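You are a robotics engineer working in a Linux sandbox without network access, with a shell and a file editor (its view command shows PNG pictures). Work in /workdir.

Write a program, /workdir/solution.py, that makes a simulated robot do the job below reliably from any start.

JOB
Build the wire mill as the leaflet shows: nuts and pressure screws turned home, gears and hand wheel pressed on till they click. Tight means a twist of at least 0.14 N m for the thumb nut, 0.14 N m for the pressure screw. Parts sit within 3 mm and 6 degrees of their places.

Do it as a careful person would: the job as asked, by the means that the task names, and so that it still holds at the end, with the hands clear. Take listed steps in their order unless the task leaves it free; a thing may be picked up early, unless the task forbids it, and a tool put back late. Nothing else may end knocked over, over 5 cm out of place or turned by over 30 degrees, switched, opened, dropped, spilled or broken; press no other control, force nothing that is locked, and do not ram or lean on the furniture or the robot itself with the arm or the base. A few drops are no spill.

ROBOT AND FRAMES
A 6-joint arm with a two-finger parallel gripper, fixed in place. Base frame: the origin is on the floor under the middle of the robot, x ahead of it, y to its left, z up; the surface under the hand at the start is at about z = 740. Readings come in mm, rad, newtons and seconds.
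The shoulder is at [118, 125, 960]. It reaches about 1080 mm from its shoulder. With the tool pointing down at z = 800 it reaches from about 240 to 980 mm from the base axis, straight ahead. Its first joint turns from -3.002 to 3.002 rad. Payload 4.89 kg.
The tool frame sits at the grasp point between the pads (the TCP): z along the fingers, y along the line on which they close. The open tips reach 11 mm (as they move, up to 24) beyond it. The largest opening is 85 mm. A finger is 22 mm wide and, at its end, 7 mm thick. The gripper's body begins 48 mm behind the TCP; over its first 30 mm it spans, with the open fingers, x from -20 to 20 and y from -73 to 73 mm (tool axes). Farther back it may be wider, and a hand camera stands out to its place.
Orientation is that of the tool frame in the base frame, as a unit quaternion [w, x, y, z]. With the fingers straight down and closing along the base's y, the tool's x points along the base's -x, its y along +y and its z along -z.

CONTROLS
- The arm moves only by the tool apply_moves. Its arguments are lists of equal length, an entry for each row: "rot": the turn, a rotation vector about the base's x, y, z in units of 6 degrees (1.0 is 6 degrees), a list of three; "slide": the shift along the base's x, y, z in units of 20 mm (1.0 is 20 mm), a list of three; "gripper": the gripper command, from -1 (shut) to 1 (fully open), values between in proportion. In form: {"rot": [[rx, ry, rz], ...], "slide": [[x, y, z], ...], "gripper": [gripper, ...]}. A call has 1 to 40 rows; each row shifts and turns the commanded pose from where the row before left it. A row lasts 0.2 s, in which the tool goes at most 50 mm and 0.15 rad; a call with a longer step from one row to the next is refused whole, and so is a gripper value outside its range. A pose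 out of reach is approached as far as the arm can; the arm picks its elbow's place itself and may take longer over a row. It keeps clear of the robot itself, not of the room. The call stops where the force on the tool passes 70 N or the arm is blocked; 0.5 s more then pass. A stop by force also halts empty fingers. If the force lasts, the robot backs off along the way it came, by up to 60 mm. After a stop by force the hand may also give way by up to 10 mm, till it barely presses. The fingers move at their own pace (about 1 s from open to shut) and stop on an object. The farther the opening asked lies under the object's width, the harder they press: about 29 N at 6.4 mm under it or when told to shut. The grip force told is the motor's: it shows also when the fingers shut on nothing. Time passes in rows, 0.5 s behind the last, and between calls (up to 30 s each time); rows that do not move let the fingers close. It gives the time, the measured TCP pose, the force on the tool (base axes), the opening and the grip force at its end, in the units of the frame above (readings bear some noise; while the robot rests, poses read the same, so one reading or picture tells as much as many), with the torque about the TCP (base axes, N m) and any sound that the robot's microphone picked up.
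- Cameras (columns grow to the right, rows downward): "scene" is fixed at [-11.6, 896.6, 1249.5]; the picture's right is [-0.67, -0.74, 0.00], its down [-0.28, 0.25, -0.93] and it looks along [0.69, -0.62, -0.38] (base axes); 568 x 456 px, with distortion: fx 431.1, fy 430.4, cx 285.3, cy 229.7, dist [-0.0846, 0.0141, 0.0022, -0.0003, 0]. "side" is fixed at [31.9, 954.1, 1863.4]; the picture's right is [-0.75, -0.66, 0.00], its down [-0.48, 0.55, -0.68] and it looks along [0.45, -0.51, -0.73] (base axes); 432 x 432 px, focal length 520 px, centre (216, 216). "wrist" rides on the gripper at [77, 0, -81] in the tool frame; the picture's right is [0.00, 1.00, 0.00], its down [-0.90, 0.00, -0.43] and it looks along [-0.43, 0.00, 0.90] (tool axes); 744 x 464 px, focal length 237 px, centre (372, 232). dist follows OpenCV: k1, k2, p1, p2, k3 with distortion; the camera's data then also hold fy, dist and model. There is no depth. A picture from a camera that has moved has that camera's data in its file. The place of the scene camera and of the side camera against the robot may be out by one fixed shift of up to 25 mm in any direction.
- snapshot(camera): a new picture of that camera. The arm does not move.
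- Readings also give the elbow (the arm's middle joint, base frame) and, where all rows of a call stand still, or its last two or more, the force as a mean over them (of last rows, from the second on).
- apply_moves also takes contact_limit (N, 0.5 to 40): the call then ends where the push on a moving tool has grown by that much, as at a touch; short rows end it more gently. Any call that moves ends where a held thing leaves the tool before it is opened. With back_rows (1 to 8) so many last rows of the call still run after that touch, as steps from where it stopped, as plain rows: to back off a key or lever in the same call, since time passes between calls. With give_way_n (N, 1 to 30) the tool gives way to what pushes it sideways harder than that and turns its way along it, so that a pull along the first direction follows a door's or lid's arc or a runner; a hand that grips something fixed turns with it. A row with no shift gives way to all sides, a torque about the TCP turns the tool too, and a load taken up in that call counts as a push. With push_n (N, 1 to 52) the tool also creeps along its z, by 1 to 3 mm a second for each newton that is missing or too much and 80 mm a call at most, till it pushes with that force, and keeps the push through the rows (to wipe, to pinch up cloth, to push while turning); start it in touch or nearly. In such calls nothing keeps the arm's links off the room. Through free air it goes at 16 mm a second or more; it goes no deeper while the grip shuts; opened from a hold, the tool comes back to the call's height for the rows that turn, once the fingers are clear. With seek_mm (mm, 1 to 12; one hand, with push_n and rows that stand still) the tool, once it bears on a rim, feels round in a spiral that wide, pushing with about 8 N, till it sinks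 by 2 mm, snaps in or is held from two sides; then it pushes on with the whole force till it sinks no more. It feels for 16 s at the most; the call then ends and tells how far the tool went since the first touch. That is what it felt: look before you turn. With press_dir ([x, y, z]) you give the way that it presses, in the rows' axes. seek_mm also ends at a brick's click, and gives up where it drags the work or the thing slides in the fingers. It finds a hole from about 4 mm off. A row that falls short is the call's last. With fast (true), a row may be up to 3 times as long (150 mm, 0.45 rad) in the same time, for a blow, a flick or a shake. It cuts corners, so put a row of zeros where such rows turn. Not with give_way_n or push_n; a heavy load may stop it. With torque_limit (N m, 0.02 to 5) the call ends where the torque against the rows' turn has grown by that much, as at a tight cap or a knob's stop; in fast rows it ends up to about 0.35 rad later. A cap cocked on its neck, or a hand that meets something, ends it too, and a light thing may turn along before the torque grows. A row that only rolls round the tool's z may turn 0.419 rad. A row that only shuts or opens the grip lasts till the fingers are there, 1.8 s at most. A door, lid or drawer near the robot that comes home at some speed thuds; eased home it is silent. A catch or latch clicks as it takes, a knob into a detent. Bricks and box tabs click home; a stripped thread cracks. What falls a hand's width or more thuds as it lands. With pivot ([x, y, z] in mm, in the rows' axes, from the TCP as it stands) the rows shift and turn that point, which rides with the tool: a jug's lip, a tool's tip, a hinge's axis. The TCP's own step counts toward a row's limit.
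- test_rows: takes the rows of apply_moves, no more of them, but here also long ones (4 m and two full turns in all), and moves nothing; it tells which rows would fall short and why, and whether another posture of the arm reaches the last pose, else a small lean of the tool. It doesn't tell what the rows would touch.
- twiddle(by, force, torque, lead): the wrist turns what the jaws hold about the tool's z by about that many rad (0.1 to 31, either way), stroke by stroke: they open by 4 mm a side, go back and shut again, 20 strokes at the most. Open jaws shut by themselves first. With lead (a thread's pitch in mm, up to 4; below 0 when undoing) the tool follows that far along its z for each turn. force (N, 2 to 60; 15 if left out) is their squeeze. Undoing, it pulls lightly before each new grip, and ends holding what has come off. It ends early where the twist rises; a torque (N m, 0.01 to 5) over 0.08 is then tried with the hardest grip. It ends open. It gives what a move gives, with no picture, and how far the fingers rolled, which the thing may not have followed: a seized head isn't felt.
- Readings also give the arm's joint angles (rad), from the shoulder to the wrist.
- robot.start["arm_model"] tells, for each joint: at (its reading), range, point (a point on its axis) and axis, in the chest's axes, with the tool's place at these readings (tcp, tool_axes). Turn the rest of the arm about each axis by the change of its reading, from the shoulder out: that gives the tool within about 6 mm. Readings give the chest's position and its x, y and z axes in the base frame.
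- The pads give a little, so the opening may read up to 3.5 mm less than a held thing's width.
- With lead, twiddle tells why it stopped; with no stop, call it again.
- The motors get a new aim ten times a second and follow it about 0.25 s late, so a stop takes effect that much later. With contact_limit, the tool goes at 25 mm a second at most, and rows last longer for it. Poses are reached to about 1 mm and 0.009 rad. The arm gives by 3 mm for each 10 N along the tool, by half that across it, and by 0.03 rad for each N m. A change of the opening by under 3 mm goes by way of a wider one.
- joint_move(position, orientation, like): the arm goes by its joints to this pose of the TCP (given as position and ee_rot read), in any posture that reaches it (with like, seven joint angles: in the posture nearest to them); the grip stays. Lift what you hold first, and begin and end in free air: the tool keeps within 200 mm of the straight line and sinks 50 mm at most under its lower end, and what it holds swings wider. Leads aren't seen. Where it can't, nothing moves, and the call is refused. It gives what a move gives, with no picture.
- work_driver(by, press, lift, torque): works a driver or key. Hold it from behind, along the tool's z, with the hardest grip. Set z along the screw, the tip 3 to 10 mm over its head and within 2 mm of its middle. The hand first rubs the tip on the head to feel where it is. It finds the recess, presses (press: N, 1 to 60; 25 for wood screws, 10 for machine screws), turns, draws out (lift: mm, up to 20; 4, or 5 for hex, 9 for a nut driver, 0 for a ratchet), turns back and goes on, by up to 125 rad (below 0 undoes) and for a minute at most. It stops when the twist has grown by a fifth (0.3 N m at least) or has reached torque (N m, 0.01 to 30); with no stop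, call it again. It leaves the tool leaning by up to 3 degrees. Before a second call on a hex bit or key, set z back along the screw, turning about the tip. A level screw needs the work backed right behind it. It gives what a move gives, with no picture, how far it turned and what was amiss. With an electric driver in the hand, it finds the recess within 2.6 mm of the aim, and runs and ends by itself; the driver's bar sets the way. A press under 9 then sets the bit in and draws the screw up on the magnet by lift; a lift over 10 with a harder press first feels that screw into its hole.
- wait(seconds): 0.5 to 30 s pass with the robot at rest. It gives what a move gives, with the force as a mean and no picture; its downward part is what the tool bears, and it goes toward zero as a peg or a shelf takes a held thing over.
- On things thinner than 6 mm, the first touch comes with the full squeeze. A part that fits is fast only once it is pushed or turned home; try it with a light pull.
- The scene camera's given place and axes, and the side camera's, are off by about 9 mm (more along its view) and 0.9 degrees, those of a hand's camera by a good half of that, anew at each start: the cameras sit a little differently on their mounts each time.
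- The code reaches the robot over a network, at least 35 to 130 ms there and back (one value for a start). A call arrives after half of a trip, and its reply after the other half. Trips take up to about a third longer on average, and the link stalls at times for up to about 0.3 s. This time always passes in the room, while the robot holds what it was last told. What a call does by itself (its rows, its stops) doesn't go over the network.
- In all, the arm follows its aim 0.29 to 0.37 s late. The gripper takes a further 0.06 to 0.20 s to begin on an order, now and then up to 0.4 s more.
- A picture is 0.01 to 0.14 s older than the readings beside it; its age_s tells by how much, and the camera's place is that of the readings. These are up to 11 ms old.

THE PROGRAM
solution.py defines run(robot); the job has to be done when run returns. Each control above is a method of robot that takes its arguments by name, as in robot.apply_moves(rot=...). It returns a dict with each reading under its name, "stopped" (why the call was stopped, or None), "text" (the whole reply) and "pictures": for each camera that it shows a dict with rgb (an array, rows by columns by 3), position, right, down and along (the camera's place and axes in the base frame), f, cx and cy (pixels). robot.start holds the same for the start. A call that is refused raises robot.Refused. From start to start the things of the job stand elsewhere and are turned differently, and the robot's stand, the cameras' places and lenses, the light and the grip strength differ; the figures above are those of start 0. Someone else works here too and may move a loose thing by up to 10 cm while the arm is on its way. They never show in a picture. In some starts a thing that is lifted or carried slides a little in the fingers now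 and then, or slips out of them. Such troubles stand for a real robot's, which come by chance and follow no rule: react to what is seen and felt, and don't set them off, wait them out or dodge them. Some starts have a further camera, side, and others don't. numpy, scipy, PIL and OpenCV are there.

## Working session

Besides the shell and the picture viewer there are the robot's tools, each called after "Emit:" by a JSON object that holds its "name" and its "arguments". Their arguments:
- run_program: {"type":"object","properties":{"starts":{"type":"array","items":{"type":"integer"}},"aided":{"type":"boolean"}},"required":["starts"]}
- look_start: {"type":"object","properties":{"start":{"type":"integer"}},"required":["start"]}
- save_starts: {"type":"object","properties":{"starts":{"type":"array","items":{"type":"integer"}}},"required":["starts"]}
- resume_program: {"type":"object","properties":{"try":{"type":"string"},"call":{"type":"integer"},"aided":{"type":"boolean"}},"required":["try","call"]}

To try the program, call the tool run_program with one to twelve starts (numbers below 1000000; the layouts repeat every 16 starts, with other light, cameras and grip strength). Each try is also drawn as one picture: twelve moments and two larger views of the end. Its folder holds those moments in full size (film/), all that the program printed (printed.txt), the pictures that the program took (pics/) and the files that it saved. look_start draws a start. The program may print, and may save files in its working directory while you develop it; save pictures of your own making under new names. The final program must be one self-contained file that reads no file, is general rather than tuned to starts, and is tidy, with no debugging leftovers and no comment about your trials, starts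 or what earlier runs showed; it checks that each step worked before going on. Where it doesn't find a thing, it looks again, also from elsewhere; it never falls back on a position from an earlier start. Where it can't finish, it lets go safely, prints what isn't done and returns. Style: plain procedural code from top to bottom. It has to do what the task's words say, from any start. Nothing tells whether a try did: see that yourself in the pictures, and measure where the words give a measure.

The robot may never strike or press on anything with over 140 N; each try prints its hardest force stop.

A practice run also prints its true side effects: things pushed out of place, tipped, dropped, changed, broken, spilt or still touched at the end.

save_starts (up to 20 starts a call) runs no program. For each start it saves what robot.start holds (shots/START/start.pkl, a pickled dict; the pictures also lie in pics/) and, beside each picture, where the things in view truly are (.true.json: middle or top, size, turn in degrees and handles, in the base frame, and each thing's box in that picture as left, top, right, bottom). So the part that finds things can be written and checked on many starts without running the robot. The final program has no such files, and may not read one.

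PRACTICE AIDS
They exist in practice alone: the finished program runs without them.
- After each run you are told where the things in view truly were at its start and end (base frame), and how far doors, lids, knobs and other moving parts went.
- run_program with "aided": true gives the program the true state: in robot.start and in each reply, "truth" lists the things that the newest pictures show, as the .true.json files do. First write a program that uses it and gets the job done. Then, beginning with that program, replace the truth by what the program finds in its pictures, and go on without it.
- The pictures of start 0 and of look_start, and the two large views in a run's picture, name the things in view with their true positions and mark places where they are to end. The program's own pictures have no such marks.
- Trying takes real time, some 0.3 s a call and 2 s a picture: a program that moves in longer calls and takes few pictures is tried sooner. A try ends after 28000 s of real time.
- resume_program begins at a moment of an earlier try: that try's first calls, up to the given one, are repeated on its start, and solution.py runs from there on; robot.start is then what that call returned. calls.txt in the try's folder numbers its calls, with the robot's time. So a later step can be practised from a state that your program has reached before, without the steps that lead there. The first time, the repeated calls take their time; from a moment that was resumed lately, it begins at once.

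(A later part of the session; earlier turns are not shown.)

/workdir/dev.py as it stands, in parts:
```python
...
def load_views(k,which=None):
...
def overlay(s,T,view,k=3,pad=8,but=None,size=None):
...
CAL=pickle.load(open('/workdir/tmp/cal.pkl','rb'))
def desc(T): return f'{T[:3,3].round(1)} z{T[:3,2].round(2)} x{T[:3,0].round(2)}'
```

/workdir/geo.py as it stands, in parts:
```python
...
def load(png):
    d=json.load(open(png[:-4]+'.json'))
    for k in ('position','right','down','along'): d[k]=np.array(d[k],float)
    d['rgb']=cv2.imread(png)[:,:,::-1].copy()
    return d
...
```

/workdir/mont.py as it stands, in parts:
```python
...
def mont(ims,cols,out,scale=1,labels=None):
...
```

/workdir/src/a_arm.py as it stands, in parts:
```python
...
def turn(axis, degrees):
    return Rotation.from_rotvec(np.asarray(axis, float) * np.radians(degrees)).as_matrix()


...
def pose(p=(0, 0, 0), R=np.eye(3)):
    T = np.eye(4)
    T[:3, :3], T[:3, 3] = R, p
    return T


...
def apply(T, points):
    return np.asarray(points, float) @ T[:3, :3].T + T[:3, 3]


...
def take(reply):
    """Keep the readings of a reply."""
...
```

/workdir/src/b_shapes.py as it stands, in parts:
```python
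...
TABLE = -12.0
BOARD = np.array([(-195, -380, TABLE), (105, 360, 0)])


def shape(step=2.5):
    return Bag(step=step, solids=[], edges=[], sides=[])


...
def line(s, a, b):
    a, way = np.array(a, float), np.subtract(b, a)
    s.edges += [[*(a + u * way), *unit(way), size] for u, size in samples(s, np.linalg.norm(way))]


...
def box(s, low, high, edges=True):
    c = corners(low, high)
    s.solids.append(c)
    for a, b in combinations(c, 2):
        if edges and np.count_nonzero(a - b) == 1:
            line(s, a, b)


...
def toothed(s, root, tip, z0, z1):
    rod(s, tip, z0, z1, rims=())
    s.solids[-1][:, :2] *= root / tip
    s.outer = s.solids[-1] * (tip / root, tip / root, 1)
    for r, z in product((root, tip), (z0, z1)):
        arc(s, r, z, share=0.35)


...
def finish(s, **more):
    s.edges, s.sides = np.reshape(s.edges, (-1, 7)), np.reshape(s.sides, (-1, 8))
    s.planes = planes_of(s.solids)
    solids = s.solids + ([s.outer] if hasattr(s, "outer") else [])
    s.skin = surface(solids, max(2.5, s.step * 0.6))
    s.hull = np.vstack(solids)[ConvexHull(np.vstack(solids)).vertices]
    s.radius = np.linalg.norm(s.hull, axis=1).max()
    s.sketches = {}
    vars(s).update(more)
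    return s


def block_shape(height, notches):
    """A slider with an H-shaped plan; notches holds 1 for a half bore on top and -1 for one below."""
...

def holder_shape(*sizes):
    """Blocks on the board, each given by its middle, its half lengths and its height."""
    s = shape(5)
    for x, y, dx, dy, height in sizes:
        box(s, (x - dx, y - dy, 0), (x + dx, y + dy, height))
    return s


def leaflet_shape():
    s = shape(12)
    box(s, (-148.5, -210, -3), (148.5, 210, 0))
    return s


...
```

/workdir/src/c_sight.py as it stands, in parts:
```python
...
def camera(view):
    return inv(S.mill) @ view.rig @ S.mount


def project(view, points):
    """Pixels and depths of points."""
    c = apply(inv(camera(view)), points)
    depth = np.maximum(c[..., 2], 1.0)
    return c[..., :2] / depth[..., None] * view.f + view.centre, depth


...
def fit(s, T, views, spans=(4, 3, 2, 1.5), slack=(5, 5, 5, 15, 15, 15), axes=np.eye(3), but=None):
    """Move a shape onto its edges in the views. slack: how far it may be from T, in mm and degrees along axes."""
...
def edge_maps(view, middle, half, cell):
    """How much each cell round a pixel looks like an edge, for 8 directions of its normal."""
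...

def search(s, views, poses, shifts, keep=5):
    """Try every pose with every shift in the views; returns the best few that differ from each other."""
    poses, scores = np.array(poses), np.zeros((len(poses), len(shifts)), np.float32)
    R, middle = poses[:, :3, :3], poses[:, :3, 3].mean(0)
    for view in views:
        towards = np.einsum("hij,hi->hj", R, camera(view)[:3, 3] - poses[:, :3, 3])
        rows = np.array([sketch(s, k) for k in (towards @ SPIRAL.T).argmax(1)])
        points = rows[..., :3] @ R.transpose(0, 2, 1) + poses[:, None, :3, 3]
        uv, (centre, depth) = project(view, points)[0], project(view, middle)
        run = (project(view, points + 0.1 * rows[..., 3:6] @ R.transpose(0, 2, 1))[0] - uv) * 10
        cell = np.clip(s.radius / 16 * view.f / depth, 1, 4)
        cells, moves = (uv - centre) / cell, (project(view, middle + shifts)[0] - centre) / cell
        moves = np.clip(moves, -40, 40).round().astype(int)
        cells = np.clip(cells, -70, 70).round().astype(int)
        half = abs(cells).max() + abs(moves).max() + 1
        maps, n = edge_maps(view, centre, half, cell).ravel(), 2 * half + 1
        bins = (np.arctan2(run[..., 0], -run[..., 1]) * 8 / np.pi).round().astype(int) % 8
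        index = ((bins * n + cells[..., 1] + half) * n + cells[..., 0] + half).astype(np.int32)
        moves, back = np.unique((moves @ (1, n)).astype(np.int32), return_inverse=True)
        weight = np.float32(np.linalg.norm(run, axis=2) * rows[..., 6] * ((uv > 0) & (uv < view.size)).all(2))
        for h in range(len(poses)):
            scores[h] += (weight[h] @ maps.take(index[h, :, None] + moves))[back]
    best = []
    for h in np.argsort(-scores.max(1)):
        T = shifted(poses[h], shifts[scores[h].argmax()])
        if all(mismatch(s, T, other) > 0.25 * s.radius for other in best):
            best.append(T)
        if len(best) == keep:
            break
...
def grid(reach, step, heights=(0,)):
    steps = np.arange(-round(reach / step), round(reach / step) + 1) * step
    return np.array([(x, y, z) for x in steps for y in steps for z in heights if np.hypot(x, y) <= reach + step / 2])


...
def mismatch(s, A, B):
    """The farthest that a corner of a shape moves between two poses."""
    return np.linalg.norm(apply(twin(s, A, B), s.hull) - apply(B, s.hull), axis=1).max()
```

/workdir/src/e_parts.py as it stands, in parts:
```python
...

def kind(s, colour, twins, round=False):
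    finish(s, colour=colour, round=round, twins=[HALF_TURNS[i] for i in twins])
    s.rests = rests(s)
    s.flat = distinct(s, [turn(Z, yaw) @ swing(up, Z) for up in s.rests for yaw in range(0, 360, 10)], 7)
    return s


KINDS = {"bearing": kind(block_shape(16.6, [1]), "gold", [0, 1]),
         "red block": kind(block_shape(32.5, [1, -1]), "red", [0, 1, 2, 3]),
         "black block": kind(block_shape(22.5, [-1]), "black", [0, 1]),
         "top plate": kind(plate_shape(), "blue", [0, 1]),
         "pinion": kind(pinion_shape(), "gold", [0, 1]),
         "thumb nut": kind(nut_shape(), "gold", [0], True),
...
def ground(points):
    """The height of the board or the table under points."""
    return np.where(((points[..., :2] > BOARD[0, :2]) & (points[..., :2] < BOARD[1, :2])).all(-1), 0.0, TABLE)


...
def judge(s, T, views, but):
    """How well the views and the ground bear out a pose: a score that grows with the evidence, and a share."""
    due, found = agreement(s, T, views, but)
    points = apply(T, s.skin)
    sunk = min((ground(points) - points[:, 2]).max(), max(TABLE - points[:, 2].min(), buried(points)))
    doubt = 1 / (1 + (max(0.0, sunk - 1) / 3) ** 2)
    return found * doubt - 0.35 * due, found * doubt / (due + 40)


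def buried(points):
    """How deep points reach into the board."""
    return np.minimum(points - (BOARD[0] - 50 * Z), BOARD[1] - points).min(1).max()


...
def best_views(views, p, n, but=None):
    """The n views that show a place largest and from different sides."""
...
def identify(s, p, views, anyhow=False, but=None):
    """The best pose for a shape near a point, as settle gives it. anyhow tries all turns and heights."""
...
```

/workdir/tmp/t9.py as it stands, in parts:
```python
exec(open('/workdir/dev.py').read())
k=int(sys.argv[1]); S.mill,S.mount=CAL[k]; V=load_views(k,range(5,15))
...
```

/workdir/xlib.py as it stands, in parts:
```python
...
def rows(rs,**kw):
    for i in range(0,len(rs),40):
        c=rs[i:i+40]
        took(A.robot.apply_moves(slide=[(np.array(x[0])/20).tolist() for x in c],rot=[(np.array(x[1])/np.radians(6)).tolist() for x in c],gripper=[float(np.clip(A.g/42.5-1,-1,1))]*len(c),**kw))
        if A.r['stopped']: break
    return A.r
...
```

View /workdir/tmp/a.png

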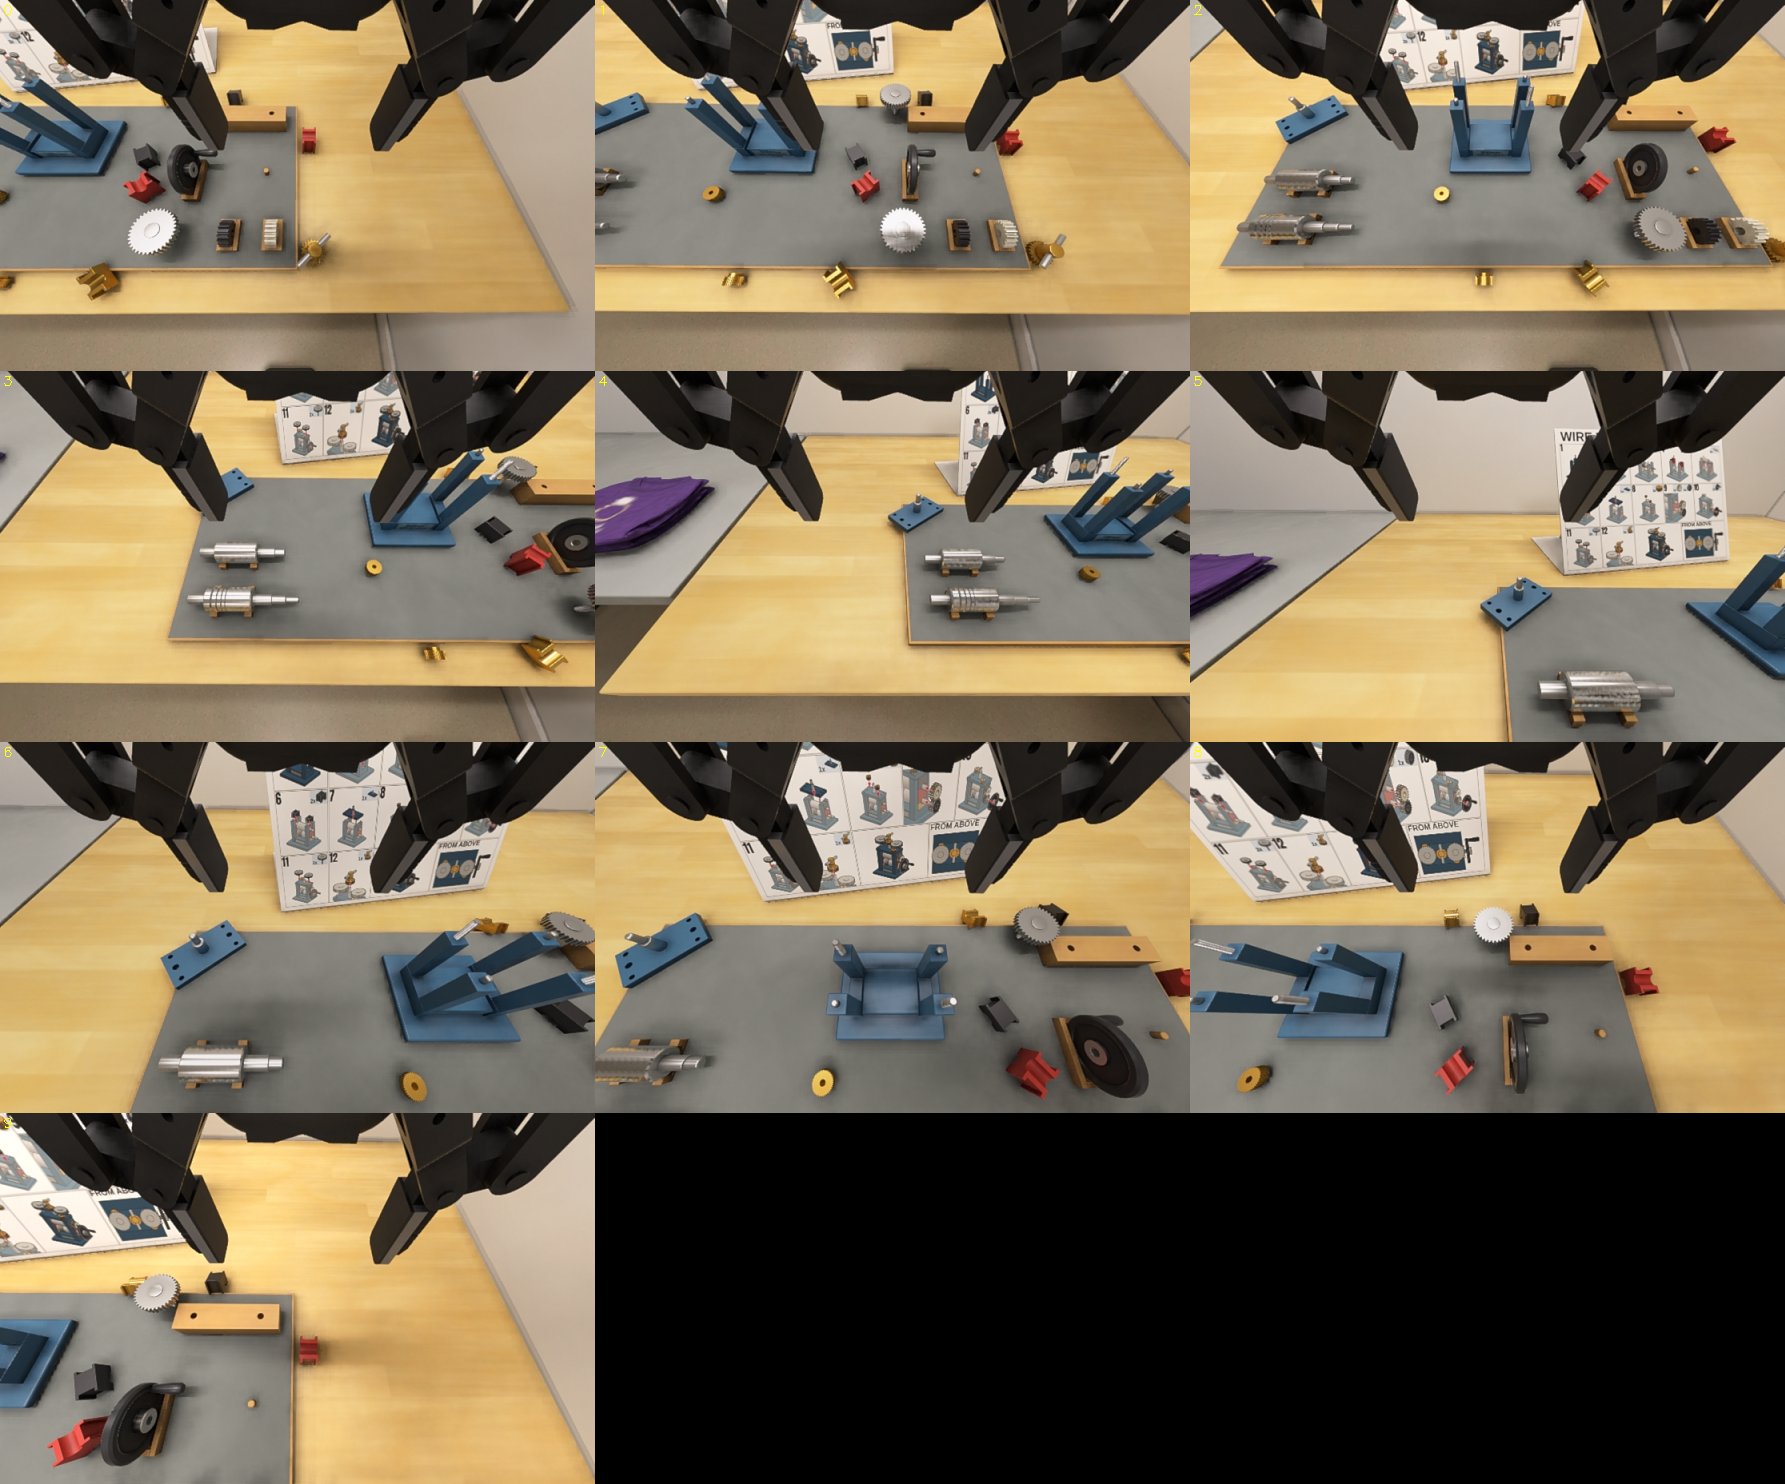

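```bash
cd /workdir
cat > tmp/t10.py <<'E'
exec(open('/workdir/dev.py').read())
O=[]
for k in map(int,sys.argv[1:]):
    S.mill,S.mount=CAL[k]; V=load_views(k,range(5,15))
    xs=np.arange(500,-330,-2.);ys=np.arange(800,-800,-2.); P=np.stack([*np.meshgrid(xs,ys,indexing='ij'),np.full((len(xs),len(ys)),-12.)],-1)
    st=[]
    for v in V:
        uv,d=project(v,P); im=cv2.remap(v.rgb,np.float32(uv),None,cv2.INTER_LINEAR).astype(float); ok=(d>30)&(uv>0).all(-1)&(uv<v.size-1).all(-1)&(im.sum(-1)>200); im[~ok]=np.nan; st.append(im)
    m=np.nan_to_num(np.nanmedian(st,0)).astype(np.uint8)[...,::-1].copy()
    for y in range(-700,800,100): cv2.putText(m,str(y),(int((800-y)/2),410),0,.3,(0,0,255)); cv2.line(m,(int((800-y)/2),395),(int((800-y)/2),415),(0,0,255))
    for x in range(-300,500,100): cv2.putText(m,str(x),(0,int((500-x)/2)),0,.3,(0,0,255))
    O.append(m)
mont(O,2,'tmp/a.png',1,sys.argv[1:])
E
python tmp/t10.py 0 1 5 8 2>/dev/null
```

```text
(no output)
```

View /workdir/tmp/a.png

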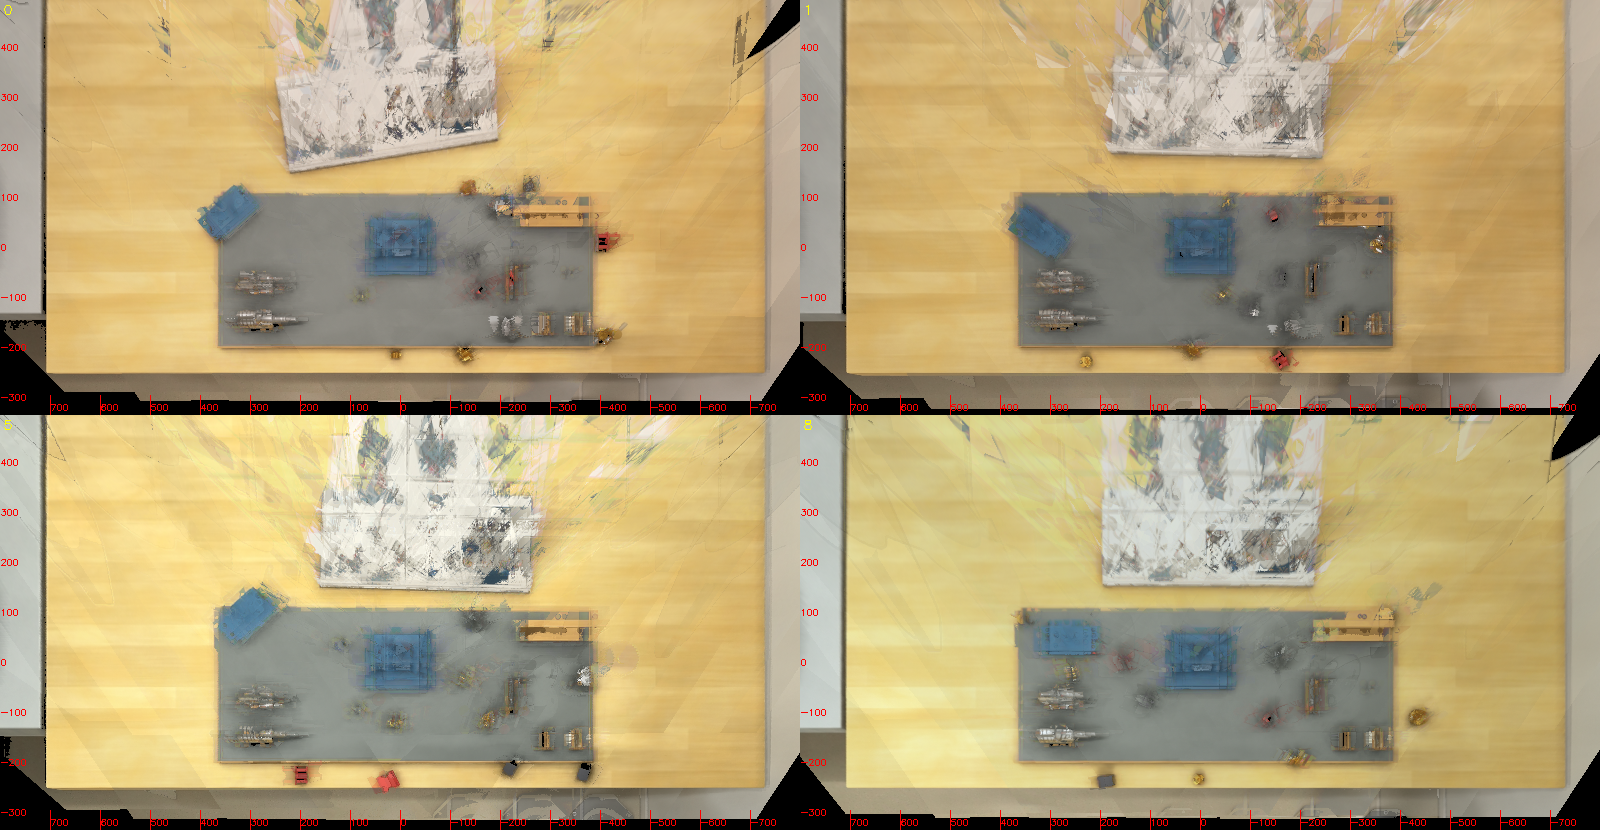

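```bash
cd /workdir && python - <<'E'
import re
p='src/b_shapes.py'; t=open(p).read()
t=t.replace('''BOARD = np.array([(-195, -380, TABLE), (105, 360, 0)])
''','''BOARD = np.array([(-195, -380, TABLE), (105, 360, 0)])
BENCH = np.array([(-247, -700, TABLE), (420, 690, TABLE)])
''')
t=t.replace('''def holder_shape(*sizes):
    """Blocks on the board, each given by its middle, its half lengths and its height."""
    s = shape(5)
    for x, y, dx, dy, height in sizes:
        box(s, (x - dx, y - dy, 0), (x + dx, y + dy, height))
    return s


def leaflet_shape():
    s = shape(12)
    box(s, (-148.5, -210, -3), (148.5, 210, 0))
    return s
''','''def holder_shape(dx, dy, height):
    s = shape(5)
    box(s, (-dx, -dy, 0), (dx, dy, height))
    return s


def leaflet_shape():
    """The leaflet on its stand, with the origin in the middle of its lower edge."""
    s, top = shape(10), turn(Y, -60) @ (303 * X)
    s.solids.append(np.array([p + y * Y for p in (0 * X, 4 * X, top, top + 4 * X) for y in (-214, 214)]))
    box(s, (2, -214, 0), (190, 214, 2), edges=False)
    return s
''')
t=t.replace("block_shape(16.6","block_shape(17")
open(p,'w').write(t)
p='src/e_parts.py'; t=open(p).read()
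t=t.replace('block_shape(16.6','block_shape(16.8').replace('block_shape(22.5','block_shape(22.8')
for c in ('"black"','"steel"','"white"'): t=t.replace(c,'"grey"')
open(p,'w').write(t)
E
cat > src/f_survey.py <<'E'


# ---------------------------------------------------------------- what stands out from the mat and the table

COLOURS = ["gold", "red", "blue", "grey"]
HOLDERS = [(55, -290, 18, 70, 28), (-50, -330, 4, 4, 12), (-150, -285, 21, 14, 8.4), (-150, -345, 21, 14, 8.4),
           (-63, -221, 33, 11, 12), *[(x, y, 22, 5, 12) for x in (-145, -75) for y in (251, 299)]]


def ramp(value, zero, one):
    return np.clip((value - zero) / (one - zero), 0, 1)


def within(points, bounds, margin=0.0):
    return ((points[..., :2] > bounds[0, :2] - margin) & (points[..., :2] < bounds[1, :2] + margin)).all(-1)


def cover(view, solids):
    """The pixels that convex solids cover, in the view at half size."""
    mask = np.zeros(view.size[::-1] // 2, np.uint8)
    for solid in solids:
        uv, depth = project(view, solid)
        if depth.max() > 20:
            cv2.fillConvexPoly(mask, cv2.convexHull(np.clip(uv / 2, -9000, 9000).astype(np.int32)), 1)
    return cv2.dilate(mask, np.ones((3, 3), np.uint8)) > 0


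def solids_of(thing):
    return [apply(thing.pose, solid) for solid in thing.shape.solids + thing.shape.outer]


def study(view):
    """Work out where a view shows bare mat or table, and how much of each colour stands out from them."""
    C, small = camera(view), cv2.resize(view.rgb, None, fx=0.5, fy=0.5, interpolation=cv2.INTER_AREA)
    v, u = np.indices(small.shape[:2]) * 2 + 0.5 - view.centre[::-1, None, None]
    rays = np.dstack([u, v, np.full(u.shape, view.f)]) @ C[:3, :3].T
    top, low = [C[:3, 3] + rays * ((z - C[2, 3]) / np.minimum(rays[..., 2:], -1e-3)) for z in (0, TABLE)]
    view.clear = ~cover(view, [apply(inv(S.mill) @ view.tool, c) for c in view.fingers])
    free = view.clear & ~cover(view, [c for thing in S.things if thing.fixed for c in solids_of(thing)])
    mat = free & within(top, BOARD, -5)
    table = free & within(low, BENCH) & ~within(top, BOARD, 2) & ~within(low, BOARD, 3)
    r, g, b = np.log(small.astype(np.float32) + 6).transpose(2, 0, 1)
    tint, odd = np.dstack([g, g - b, r - g]), np.zeros(g.shape, np.float32)
    if mat.sum() > 2000:
        S.grey = np.median(tint[mat], axis=0)
    for region in [region for region in (mat, table) if region.sum() > 200]:
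        usual = np.median(tint[region], axis=0)
        plain = (region & (abs(tint - usual) < (0.45, 0.16, 0.1)).all(2))[..., None]
        sums = cv2.resize(np.float32(np.dstack([tint - usual, g * 0 + 1]) * plain), None, fx=0.25, fy=0.25,
                          interpolation=cv2.INTER_AREA)
        sums = cv2.resize(cv2.GaussianBlur(sums, (0, 0), 3), g.shape[::-1])
        d = tint - usual - sums[..., :3] / (sums[..., 3:] + 0.02)
        d /= np.dstack([np.where(d[..., 0] < 0, 0.5, 0.25), g * 0 + 0.2, g * 0 + 0.13])
        odd += region * ramp(np.linalg.norm(d, axis=2), 0.5, 1.2)
    light, yellow, reddish = (tint - S.grey).transpose(2, 0, 1)
    red = ramp(reddish - 0.2 * yellow, 0.35, 0.55)
    blue = ramp(-reddish - 0.3 * yellow, 0.15, 0.35)
    gold = ramp(yellow + 0.15 * light, 0.2, 0.45) * (1 - red)
    view.bare, view.pale = mat | table, np.uint8(255 * ramp(yellow, 0.25, 0.12) * ramp(light, -0.1, 0.2))
    view.stuff = np.uint8(255 * odd[..., None] * np.dstack([gold, red, blue, np.maximum(0, 1 - gold - red - blue)]))


def pixels_of(view, points):
    """Flat indices of points in the view at half size, and which of them lie in it."""
    uv, depth = project(view, points)
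    inside = (depth > 30) & (uv > 0).all(-1) & (uv < view.size - 1).all(-1)
    return ((uv / 2 + 0.25).astype(np.int32) * inside[..., None]) @ (1, view.size[0] // 2), inside


def find_leaflet(views):
    """The place of the leaflet, from where pale paper borders on the table."""
    top = turn(Y, -60) @ X
    edge = [(0 * X + y * Y, top) for y in range(-200, 201, 20)]
    edge += [(along * top + 212 * side * Y, -side * Y) for along in range(10, 120, 15) for side in (1, -1)]
    probes = np.array([[p + 3 * inward, p - 5 * inward] for p, inward in edge])
    best = pose((175, 0, TABLE))
    for step, reach in ((4, 60), (1, 4)):
        poses = [pose(best[:3, 3] + (x, 2 * y, 0), turn(Z, a) @ best[:3, :3]) for x, y, _ in grid(reach, step)
                 for a in np.arange(-reach, reach + 1, 1.5 * step) / 3 if abs(y) < 36]
        points, score = np.array([apply(T, probes) for T in poses], np.float32), 0
        for view in views:
            index, inside = pixels_of(view, points)
            pale = view.pale.take(index).astype(np.int16)
            score = score + ((pale[..., 0] - pale[..., 1]) * (inside & view.clear.take(index)).all(-1)).sum(1)
        best = poses[score.argmax()]
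    return best


def votes(views, points):
    """For each point, how much of each colour that no known thing accounts for shows there in the views."""
    total, weights = np.zeros((len(points), 4), np.float32), np.full(len(points), 0.5, np.float32)
    for view in views:
        known = cover(view, [c for t in S.things if t.pose is not None and not t.fixed for c in solids_of(t)])
        index, inside = pixels_of(view, points)
        near = np.minimum(1, (260 / np.linalg.norm(points - camera(view)[:3, 3], axis=1)) ** 2)
        weight = near * inside * (view.bare & ~known).take(index)
        total += weight[:, None] * view.stuff.reshape(-1, 4)[index] / 255
        weights += weight
    return total / weights[:, None]
E
python - <<'E'
p='/workdir/src/b_shapes.py'; t=open(p).read()
t=t.replace("solids=[], edges=[], sides=[])","solids=[], outer=[], edges=[], sides=[])")
t=t.replace("    s.outer = s.solids[-1] * (tip / root, tip / root, 1)","    s.outer.append(s.solids[-1] * (tip / root, tip / root, 1))")
t=t.replace('''s.solids + ([s.outer] if hasattr(s, "outer") else [])''','s.solids + s.outer')
open(p,'w').write(t)
E
cat >> dev.py <<'E'
def fixtures():
    S.things=[Bag(name='frame',shape=FRAME,pose=np.eye(4),fixed=True)]+[Bag(name='holder',shape=finish(holder_shape(*h[2:])),pose=pose((*h[:2],0)),fixed=True) for h in HOLDERS]
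E
cat > tmp/t11.py <<'E'
exec(open('/workdir/dev.py').read())
O=[];LF=finish(leaflet_shape())
for k in map(int,sys.argv[1:]):
    S.mill,S.mount=CAL[k]; V=load_views(k,range(15)); fixtures(); t=time.time()
    for v in V: study(v)
    t1=time.time(); T=find_leaflet(V[5:]); t2=time.time(); S.things.append(Bag(name='leaflet',shape=LF,pose=T,fixed=True))
    for v in V: study(v)
    xs=np.arange(220,-247,-4.);ys=np.arange(500,-540,-4.); P=np.stack([*np.meshgrid(xs,ys,indexing='ij'),np.full((len(xs),len(ys)),0.)],-1).reshape(-1,3); P[:,2]=ground(P)
    t3=time.time(); W=np.array([votes(V,P+h*Z) for h in (8,20,40)]); print(k,desc(T),t1-t,t2-t1,time.time()-t3)
    col=np.array([(0,220,255),(0,0,255),(255,120,0),(255,255,255)])
    w=W[W.sum(2).argmax(0),np.arange(len(P))]
    O.append(cv2.resize(np.uint8(np.clip((w*w.sum(1,keepdims=True))@col,0,255)).reshape(len(xs),len(ys),3),(744,335)))
    v=V[12 if k%2 else 6]; O.append(cv2.resize(np.uint8(np.clip(v.stuff/255.@col+~v.bare[...,None]*(0,60,0),0,255))[::-1,::-1],(537,335)))
    O[-2:]=[np.hstack(O[-2:]+[cv2.resize(v.rgb[::-1,::-1,::-1],(537,335))])]
mont(O,1,'tmp/a.png',1,sys.argv[1:])
E
python tmp/t11.py 0 1 5 8
```

```text
0 [189.  12. -12.] z[0. 0. 1.] x[0.99 0.17 0.  ] 1.5158612728118896 3.530198574066162 0.48755407333374023
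1 [191. -34. -12.] z[0. 0. 1.] x[ 1.   -0.03  0.  ] 0.9466865062713623 2.281820297241211 0.2907083034515381
5 [152. -48. -12.] z[0. 0. 1.] x[ 1.   -0.04  0.  ] 0.9970517158508301 2.2157561779022217 0.2816505432128906
8 [159. -14. -12.] z[0. 0. 1.] x[ 1.   -0.01  0.  ] 1.3230724334716797 3.4318151473999023 0.41173601150512695
```

View /workdir/tmp/a.png

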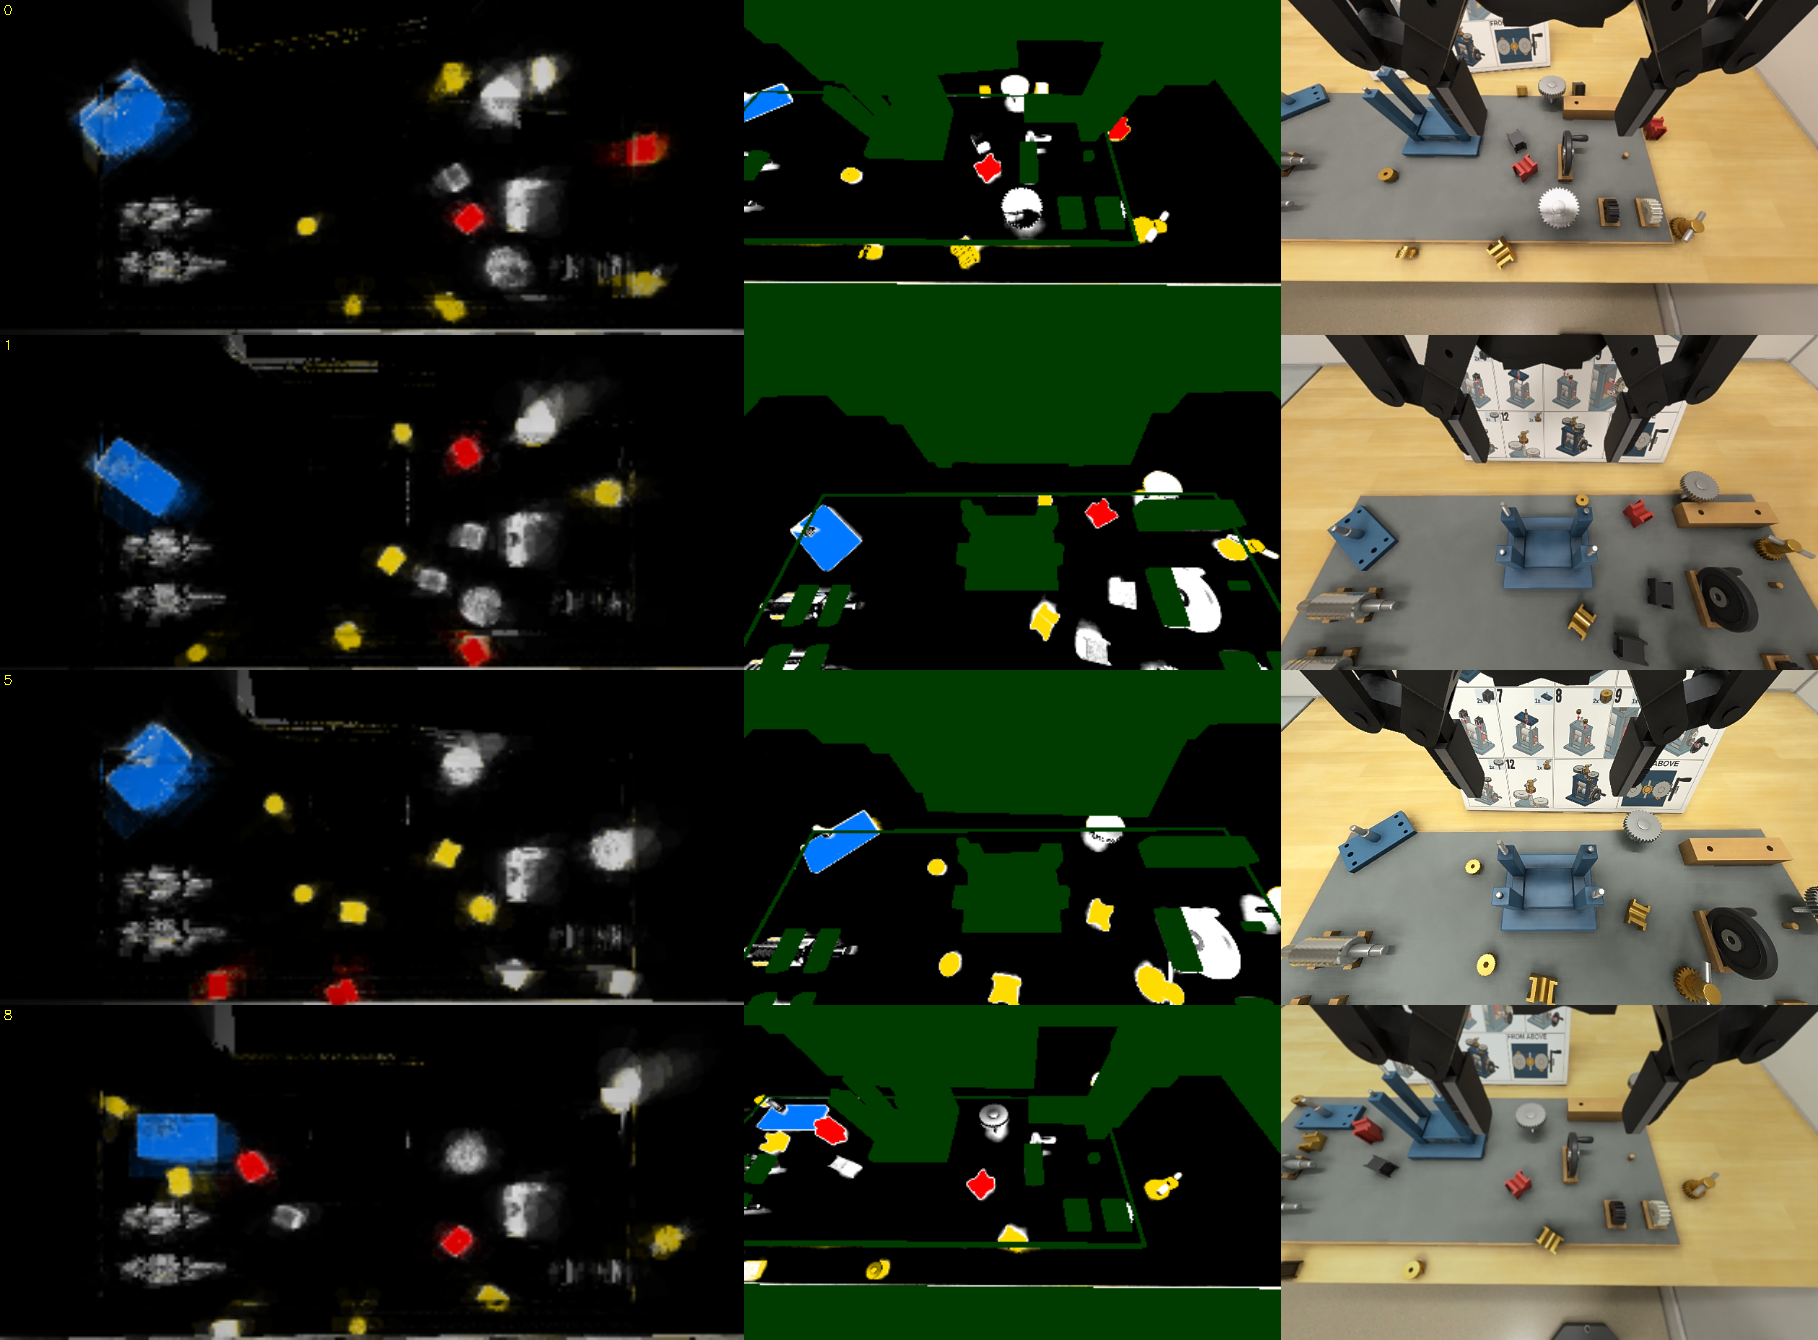

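```bash
cd /workdir && python - <<'E'
p='/workdir/src/b_shapes.py'; t=open(p).read()
t=t.replace("(-247, -700, TABLE)","(-243, -700, TABLE)")
t=t.replace("    s.sketches = {}\n","    s.sketches, s.probes = {}, s.skin[np.linspace(0, len(s.skin) - 1, 32).astype(int)] * 0.9\n")
open(p,'w').write(t)
p='/workdir/src/c_sight.py'; t=open(p).read()
t=t.replace('''def search(s, views, poses, shifts, keep=5):
    """Try every pose with every shift in the views; returns the best few that differ from each other."""''','''def stuff_map(view, middle, half, cell):
    """How much each cell round a pixel stands out from the mat or the table."""
    stuff = np.float32(view.bare * (view.stuff.sum(2) / 255 - 0.7))
    return cv2.warpAffine(stuff, np.c_[np.eye(2) * 2 / cell, half - (middle - 0.5) / cell], (2 * half + 1,) * 2)


def search(s, views, poses, shifts, keep=5):
    """Try every pose with every shift in the views; returns the best few that differ from each other."""''')
t=t.replace('''        points = rows[..., :3] @ R.transpose(0, 2, 1) + poses[:, None, :3, 3]
        uv, (centre, depth) = project(view, points)[0], project(view, middle)
        run = (project(view, points + 0.1 * rows[..., 3:6] @ R.transpose(0, 2, 1))[0] - uv) * 10
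''','''        points = np.hstack([rows[..., :3], np.tile(s.probes, (len(R), 1, 1))]) @ R.transpose(0, 2, 1)
        points += poses[:, None, :3, 3]
        uv, (centre, depth) = project(view, points)[0], project(view, middle)
        run = (project(view, points[:, :64] + 0.1 * rows[..., 3:6] @ R.transpose(0, 2, 1))[0] - uv[:, :64]) * 10
''')
t=t.replace('''        maps, n = edge_maps(view, centre, half, cell).ravel(), 2 * half + 1
        bins = (np.arctan2(run[..., 0], -run[..., 1]) * 8 / np.pi).round().astype(int) % 8
''','''        n = 2 * half + 1
        inner = stuff_map(view, centre, half, cell) if hasattr(view, "stuff") else np.zeros((n, n), np.float32)
        maps = np.append(edge_maps(view, centre, half, cell), inner)
        bins = (np.arctan2(run[..., 0], -run[..., 1]) * 8 / np.pi).round().astype(int) % 8
        bins = np.pad(bins, ((0, 0), (0, 32)), constant_values=8)
''')
t=t.replace('''        weight = np.float32(np.linalg.norm(run, axis=2) * rows[..., 6] * ((uv > 0) & (uv < view.size)).all(2))
''','''        weight = np.pad(np.linalg.norm(run, axis=2) * rows[..., 6], ((0, 0), (0, 32)), "mean")
        weight = np.float32(weight * ((uv > 0) & (uv < view.size)).all(2))
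''')
open(p,'w').write(t)
p='/workdir/src/e_parts.py'; t=open(p).read()
t=t.replace('''    return np.where(((points[..., :2] > BOARD[0, :2]) & (points[..., :2] < BOARD[1, :2])).all(-1), 0.0, TABLE)''','''    return np.where(within(points, BOARD), 0.0, TABLE)''')
t=t.replace('''    doubt = 1 / (1 + (max(0.0, sunk - 1) / 3) ** 2)
''','''    doubt = (0.3 + 0.7 * ramp(filled(s, T, views), 0.1, 0.75)) / (1 + (max(0.0, sunk - 1) / 3) ** 2)
''')
t=t.replace('''def buried(points):''','''def filled(s, T, views):
    """The share of a shape's inside that stands out from the mat or the table in the views."""
    stuff = total = 3.0
    for view in [view for view in views if hasattr(view, "stuff")]:
        index, inside = pixels_of(view, apply(T, s.probes))
        index = index[inside & view.bare.take(index)]
        stuff, total = stuff + view.stuff.reshape(-1, 4)[index].sum() / 255, total + len(index)
    return stuff / total


def buried(points):''')
open(p,'w').write(t)
E
cat >> src/f_survey.py <<'E'


def missing():
    return [thing for thing in S.things if thing.pose is None]


def brightness(T, views):
    """How light the views are at the middle of a pose, against the mat."""
    spots = [(view.rgb, *project(view, T[:3, 3])[0].astype(int)) for view in views]
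    return np.log(np.mean([rgb[v - 4:v + 5, u - 4:u + 5].mean() for rgb, u, v in spots]) + 6) - S.grey[0]


def find_parts(views, centre=np.zeros(3), reach=700, anyhow=False):
    """Give a pose to those of the missing parts that the views show within reach of a centre."""
    xs, ys = np.arange(-240, 260, 4.0), np.arange(-560, 520, 4.0)
    floor = np.stack(np.broadcast_arrays(xs[:, None], ys, 0), axis=-1)
    floor[..., 2] = ground(floor)
    points = floor + np.multiply.outer((8, 20, 40), Z)[:, None, None]
    before = apply(inv(S.leaflet.pose), floor)
    allowed = (np.linalg.norm(floor - centre * (1, 1, 0), axis=2) < reach) & ~((before[..., 0] > -6)
                                                                             & (abs(before[..., 1]) < 270))
    tally, stale, strays = np.zeros((*points.shape[:3], 4), np.float32), allowed, 0
    while missing() and strays < 6:
        tally[:, stale] = votes(views, points[:, stale].reshape(-1, 3)).reshape(3, -1, 4)
        wanted = [any(thing.shape.colour == colour for thing in missing()) for colour in COLOURS]
        smooth = np.array([cv2.GaussianBlur(level, (0, 0), 1.3) for level in tally]) * wanted * allowed[..., None]
        level, i, j, colour = np.unravel_index(smooth.argmax(), smooth.shape)
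        if smooth.max() < 0.25:
            return
        results = []
        for thing in {t.name: t for t in missing() if t.shape.colour == COLOURS[colour]}.values():
            p, s = points[level, i, j], thing.shape
            for _ in range(4):
                weight = tally[..., colour] ** 4 * (np.linalg.norm(points - p, axis=-1) < s.radius + 2)
                p = np.tensordot(weight, points, 3) / weight.sum()
            chosen = best_views(views, p, 4)
            if chosen:
                score, share, T = identify(s, p, chosen, anyhow)
                shade = {"white gear": 1, "black gear": -1}.get(thing.name, 0) * brightness(T, chosen)
                results.append((score + shade, share, T, thing))
        _, share, T, thing = max(results, key=lambda result: result[0], default=(0, 0, None, None))
        gone = np.linalg.norm(floor - floor[i, j], axis=2)
        if share > thing.shape.enough if thing else False:
            thing.pose, thing.share = T, share
        else:
            allowed, strays = allowed & (gone > 22), strays + 1
        stale = allowed & (gone < 130)
E
python - <<'E'
p='/workdir/src/e_parts.py'; t=open(p).read()
t=t.replace('''def kind(s, colour, twins, round=False):
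    finish(s, colour=colour, round=round, twins=[HALF_TURNS[i] for i in twins])''','''def kind(s, colour, twins, round=False):
    finish(s, colour=colour, round=round, twins=[HALF_TURNS[i] for i in twins], enough=0.2 if s.outer else 0.3)''')
open(p,'w').write(t)
E
cat >> dev.py <<'E'
CR={'grooved roll':pose((-145,275,19.5),turn(X,90)),'plain roll':pose((-75,275,19.5),turn(X,90)),'black gear':pose((-150,-285,15),turn(X,90)),'white gear':pose((-150,-345,15),turn(X,90)),'hand wheel':pose((-63,-221,36),turn(X,90))}
COUNT={'bearing':2,'red block':2,'black block':2,'thumb nut':2,'pressure screw':2}
E
cat > tmp/t12.py <<'E'
exec(open('/workdir/dev.py').read())
O=[];L=[];LF=finish(leaflet_shape()); OLD=pickle.load(open('tmp/poses.pkl','rb')); OUT={}
for k in map(int,sys.argv[2:]):
    S.mill,S.mount=CAL[k]; V=load_views(k,range(15)); fixtures(); t=time.time()
    for v in V: study(v)
    S.leaflet=Bag(name='leaflet',shape=LF,pose=find_leaflet(V[5:]),fixed=True); S.things.append(S.leaflet)
    for v in V: study(v)
    for n,s in KINDS.items():
        for i in range(COUNT.get(n,1)): S.things.append(Bag(name=n,shape=s,pose=None,fixed=False))
    msg=''
    for th in S.things:
        if th.name in CR:
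            W=best_views(V,CR[th.name][:3,3]+Z*10,4); T=fit(th.shape,CR[th.name],W); th.pose=T; th.share=judge(th.shape,T,W,th)[1]; msg+=f'{th.share:.2f}/{mismatch(th.shape,T,CR[th.name]):.1f} '
    t1=time.time(); find_parts(V); print(k,f'{t1-t:.1f} {time.time()-t1:.1f}s',msg,'missing',[t.name for t in missing()])
    OUT[k]=[(th.name,th.pose) for th in S.things if not th.fixed or th.name=='leaflet']
    for th in S.things:
        if not th.fixed and th.name not in CR and th.pose is not None:
            e=min([mismatch(th.shape,th.pose,T) for n,T,sh,at in OLD[k] if n==th.name]+[99])
            if (e>1.5 and not (th.name=='pressure screw' and e>30 and th.share>.27)) or th.share<th.shape.enough+.07:
                O.append(overlay(th.shape,th.pose,best_views(V,th.pose[:3,3],1,th)[0],size=200,but=th)); L.append(f'{k} {th.name[:6]} {th.share:.2f} {e:.1f}')
if O: mont(O,9,f'tmp/{sys.argv[1]}.png',1,L)
pickle.dump(OUT,open(f'tmp/found_{sys.argv[1]}.pkl','wb'))
E
python tmp/t12.py a 0 1 2 3 4 5 6 7 & python tmp/t12.py b 8 9 10 11 12 13 14 15; wait; python -c "
import cv2;from mont import mont
mont([cv2.imread('tmp/a.png'),cv2.imread('tmp/b.png')],1,'tmp/a.png')"
```

```text
8 6.7 21.6s 0.32/1.0 0.38/0.4 0.39/2.8 0.27/0.6 0.55/3.6  missing []
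9 7.6 23.8s 0.59/0.7 0.63/0.5 0.38/2.0 0.30/0.9 0.53/5.1  missing []
10 7.6 23.1s 0.43/0.8 0.47/0.8 0.37/3.7 0.35/0.9 0.60/4.4  missing []
11 7.7 25.3s 0.39/1.1 0.46/2.0 0.33/1.9 0.26/0.9 0.55/3.8  missing []
12 7.6 25.7s 0.44/1.0 0.44/0.6 0.42/4.9 0.40/1.0 0.56/2.1  missing []
13 7.4 24.7s 0.31/1.3 0.30/0.8 0.28/3.6 0.27/0.8 0.51/1.9  missing []
14 7.4 21.8s 0.41/0.5 0.51/0.6 0.39/2.1 0.29/1.2 0.59/4.8  missing []
15 7.7 20.8s 0.43/1.0 0.53/0.3 0.32/1.2 0.26/1.0 0.55/4.8  missing []
0 7.5 29.1s 0.38/0.5 0.39/0.4 0.36/3.1 0.31/0.8 0.57/5.3  missing []
1 7.5 21.0s 0.35/0.6 0.45/0.4 0.38/0.9 0.32/0.7 0.58/2.7  missing []
2 6.9 19.3s 0.42/0.7 0.45/0.5 0.49/1.2 0.32/1.4 0.57/5.1  missing []
3 7.2 27.4s 0.40/0.4 0.46/0.5 0.37/3.0 0.27/1.1 0.61/5.0  missing []
4 7.7 22.5s 0.42/0.7 0.49/0.7 0.42/1.2 0.30/0.9 0.58/5.0  missing []
5 7.4 22.5s 0.50/0.4 0.46/0.5 0.37/3.6 0.35/0.9 0.60/4.9  missing []
6 7.5 23.8s 0.43/0.4 0.50/0.8 0.40/1.4 0.34/0.7 0.64/5.2  missing []
7 7.5 24.1s 0.47/1.0 0.55/0.5 0.38/2.2 0.32/0.7 0.58/5.6  missing []
```

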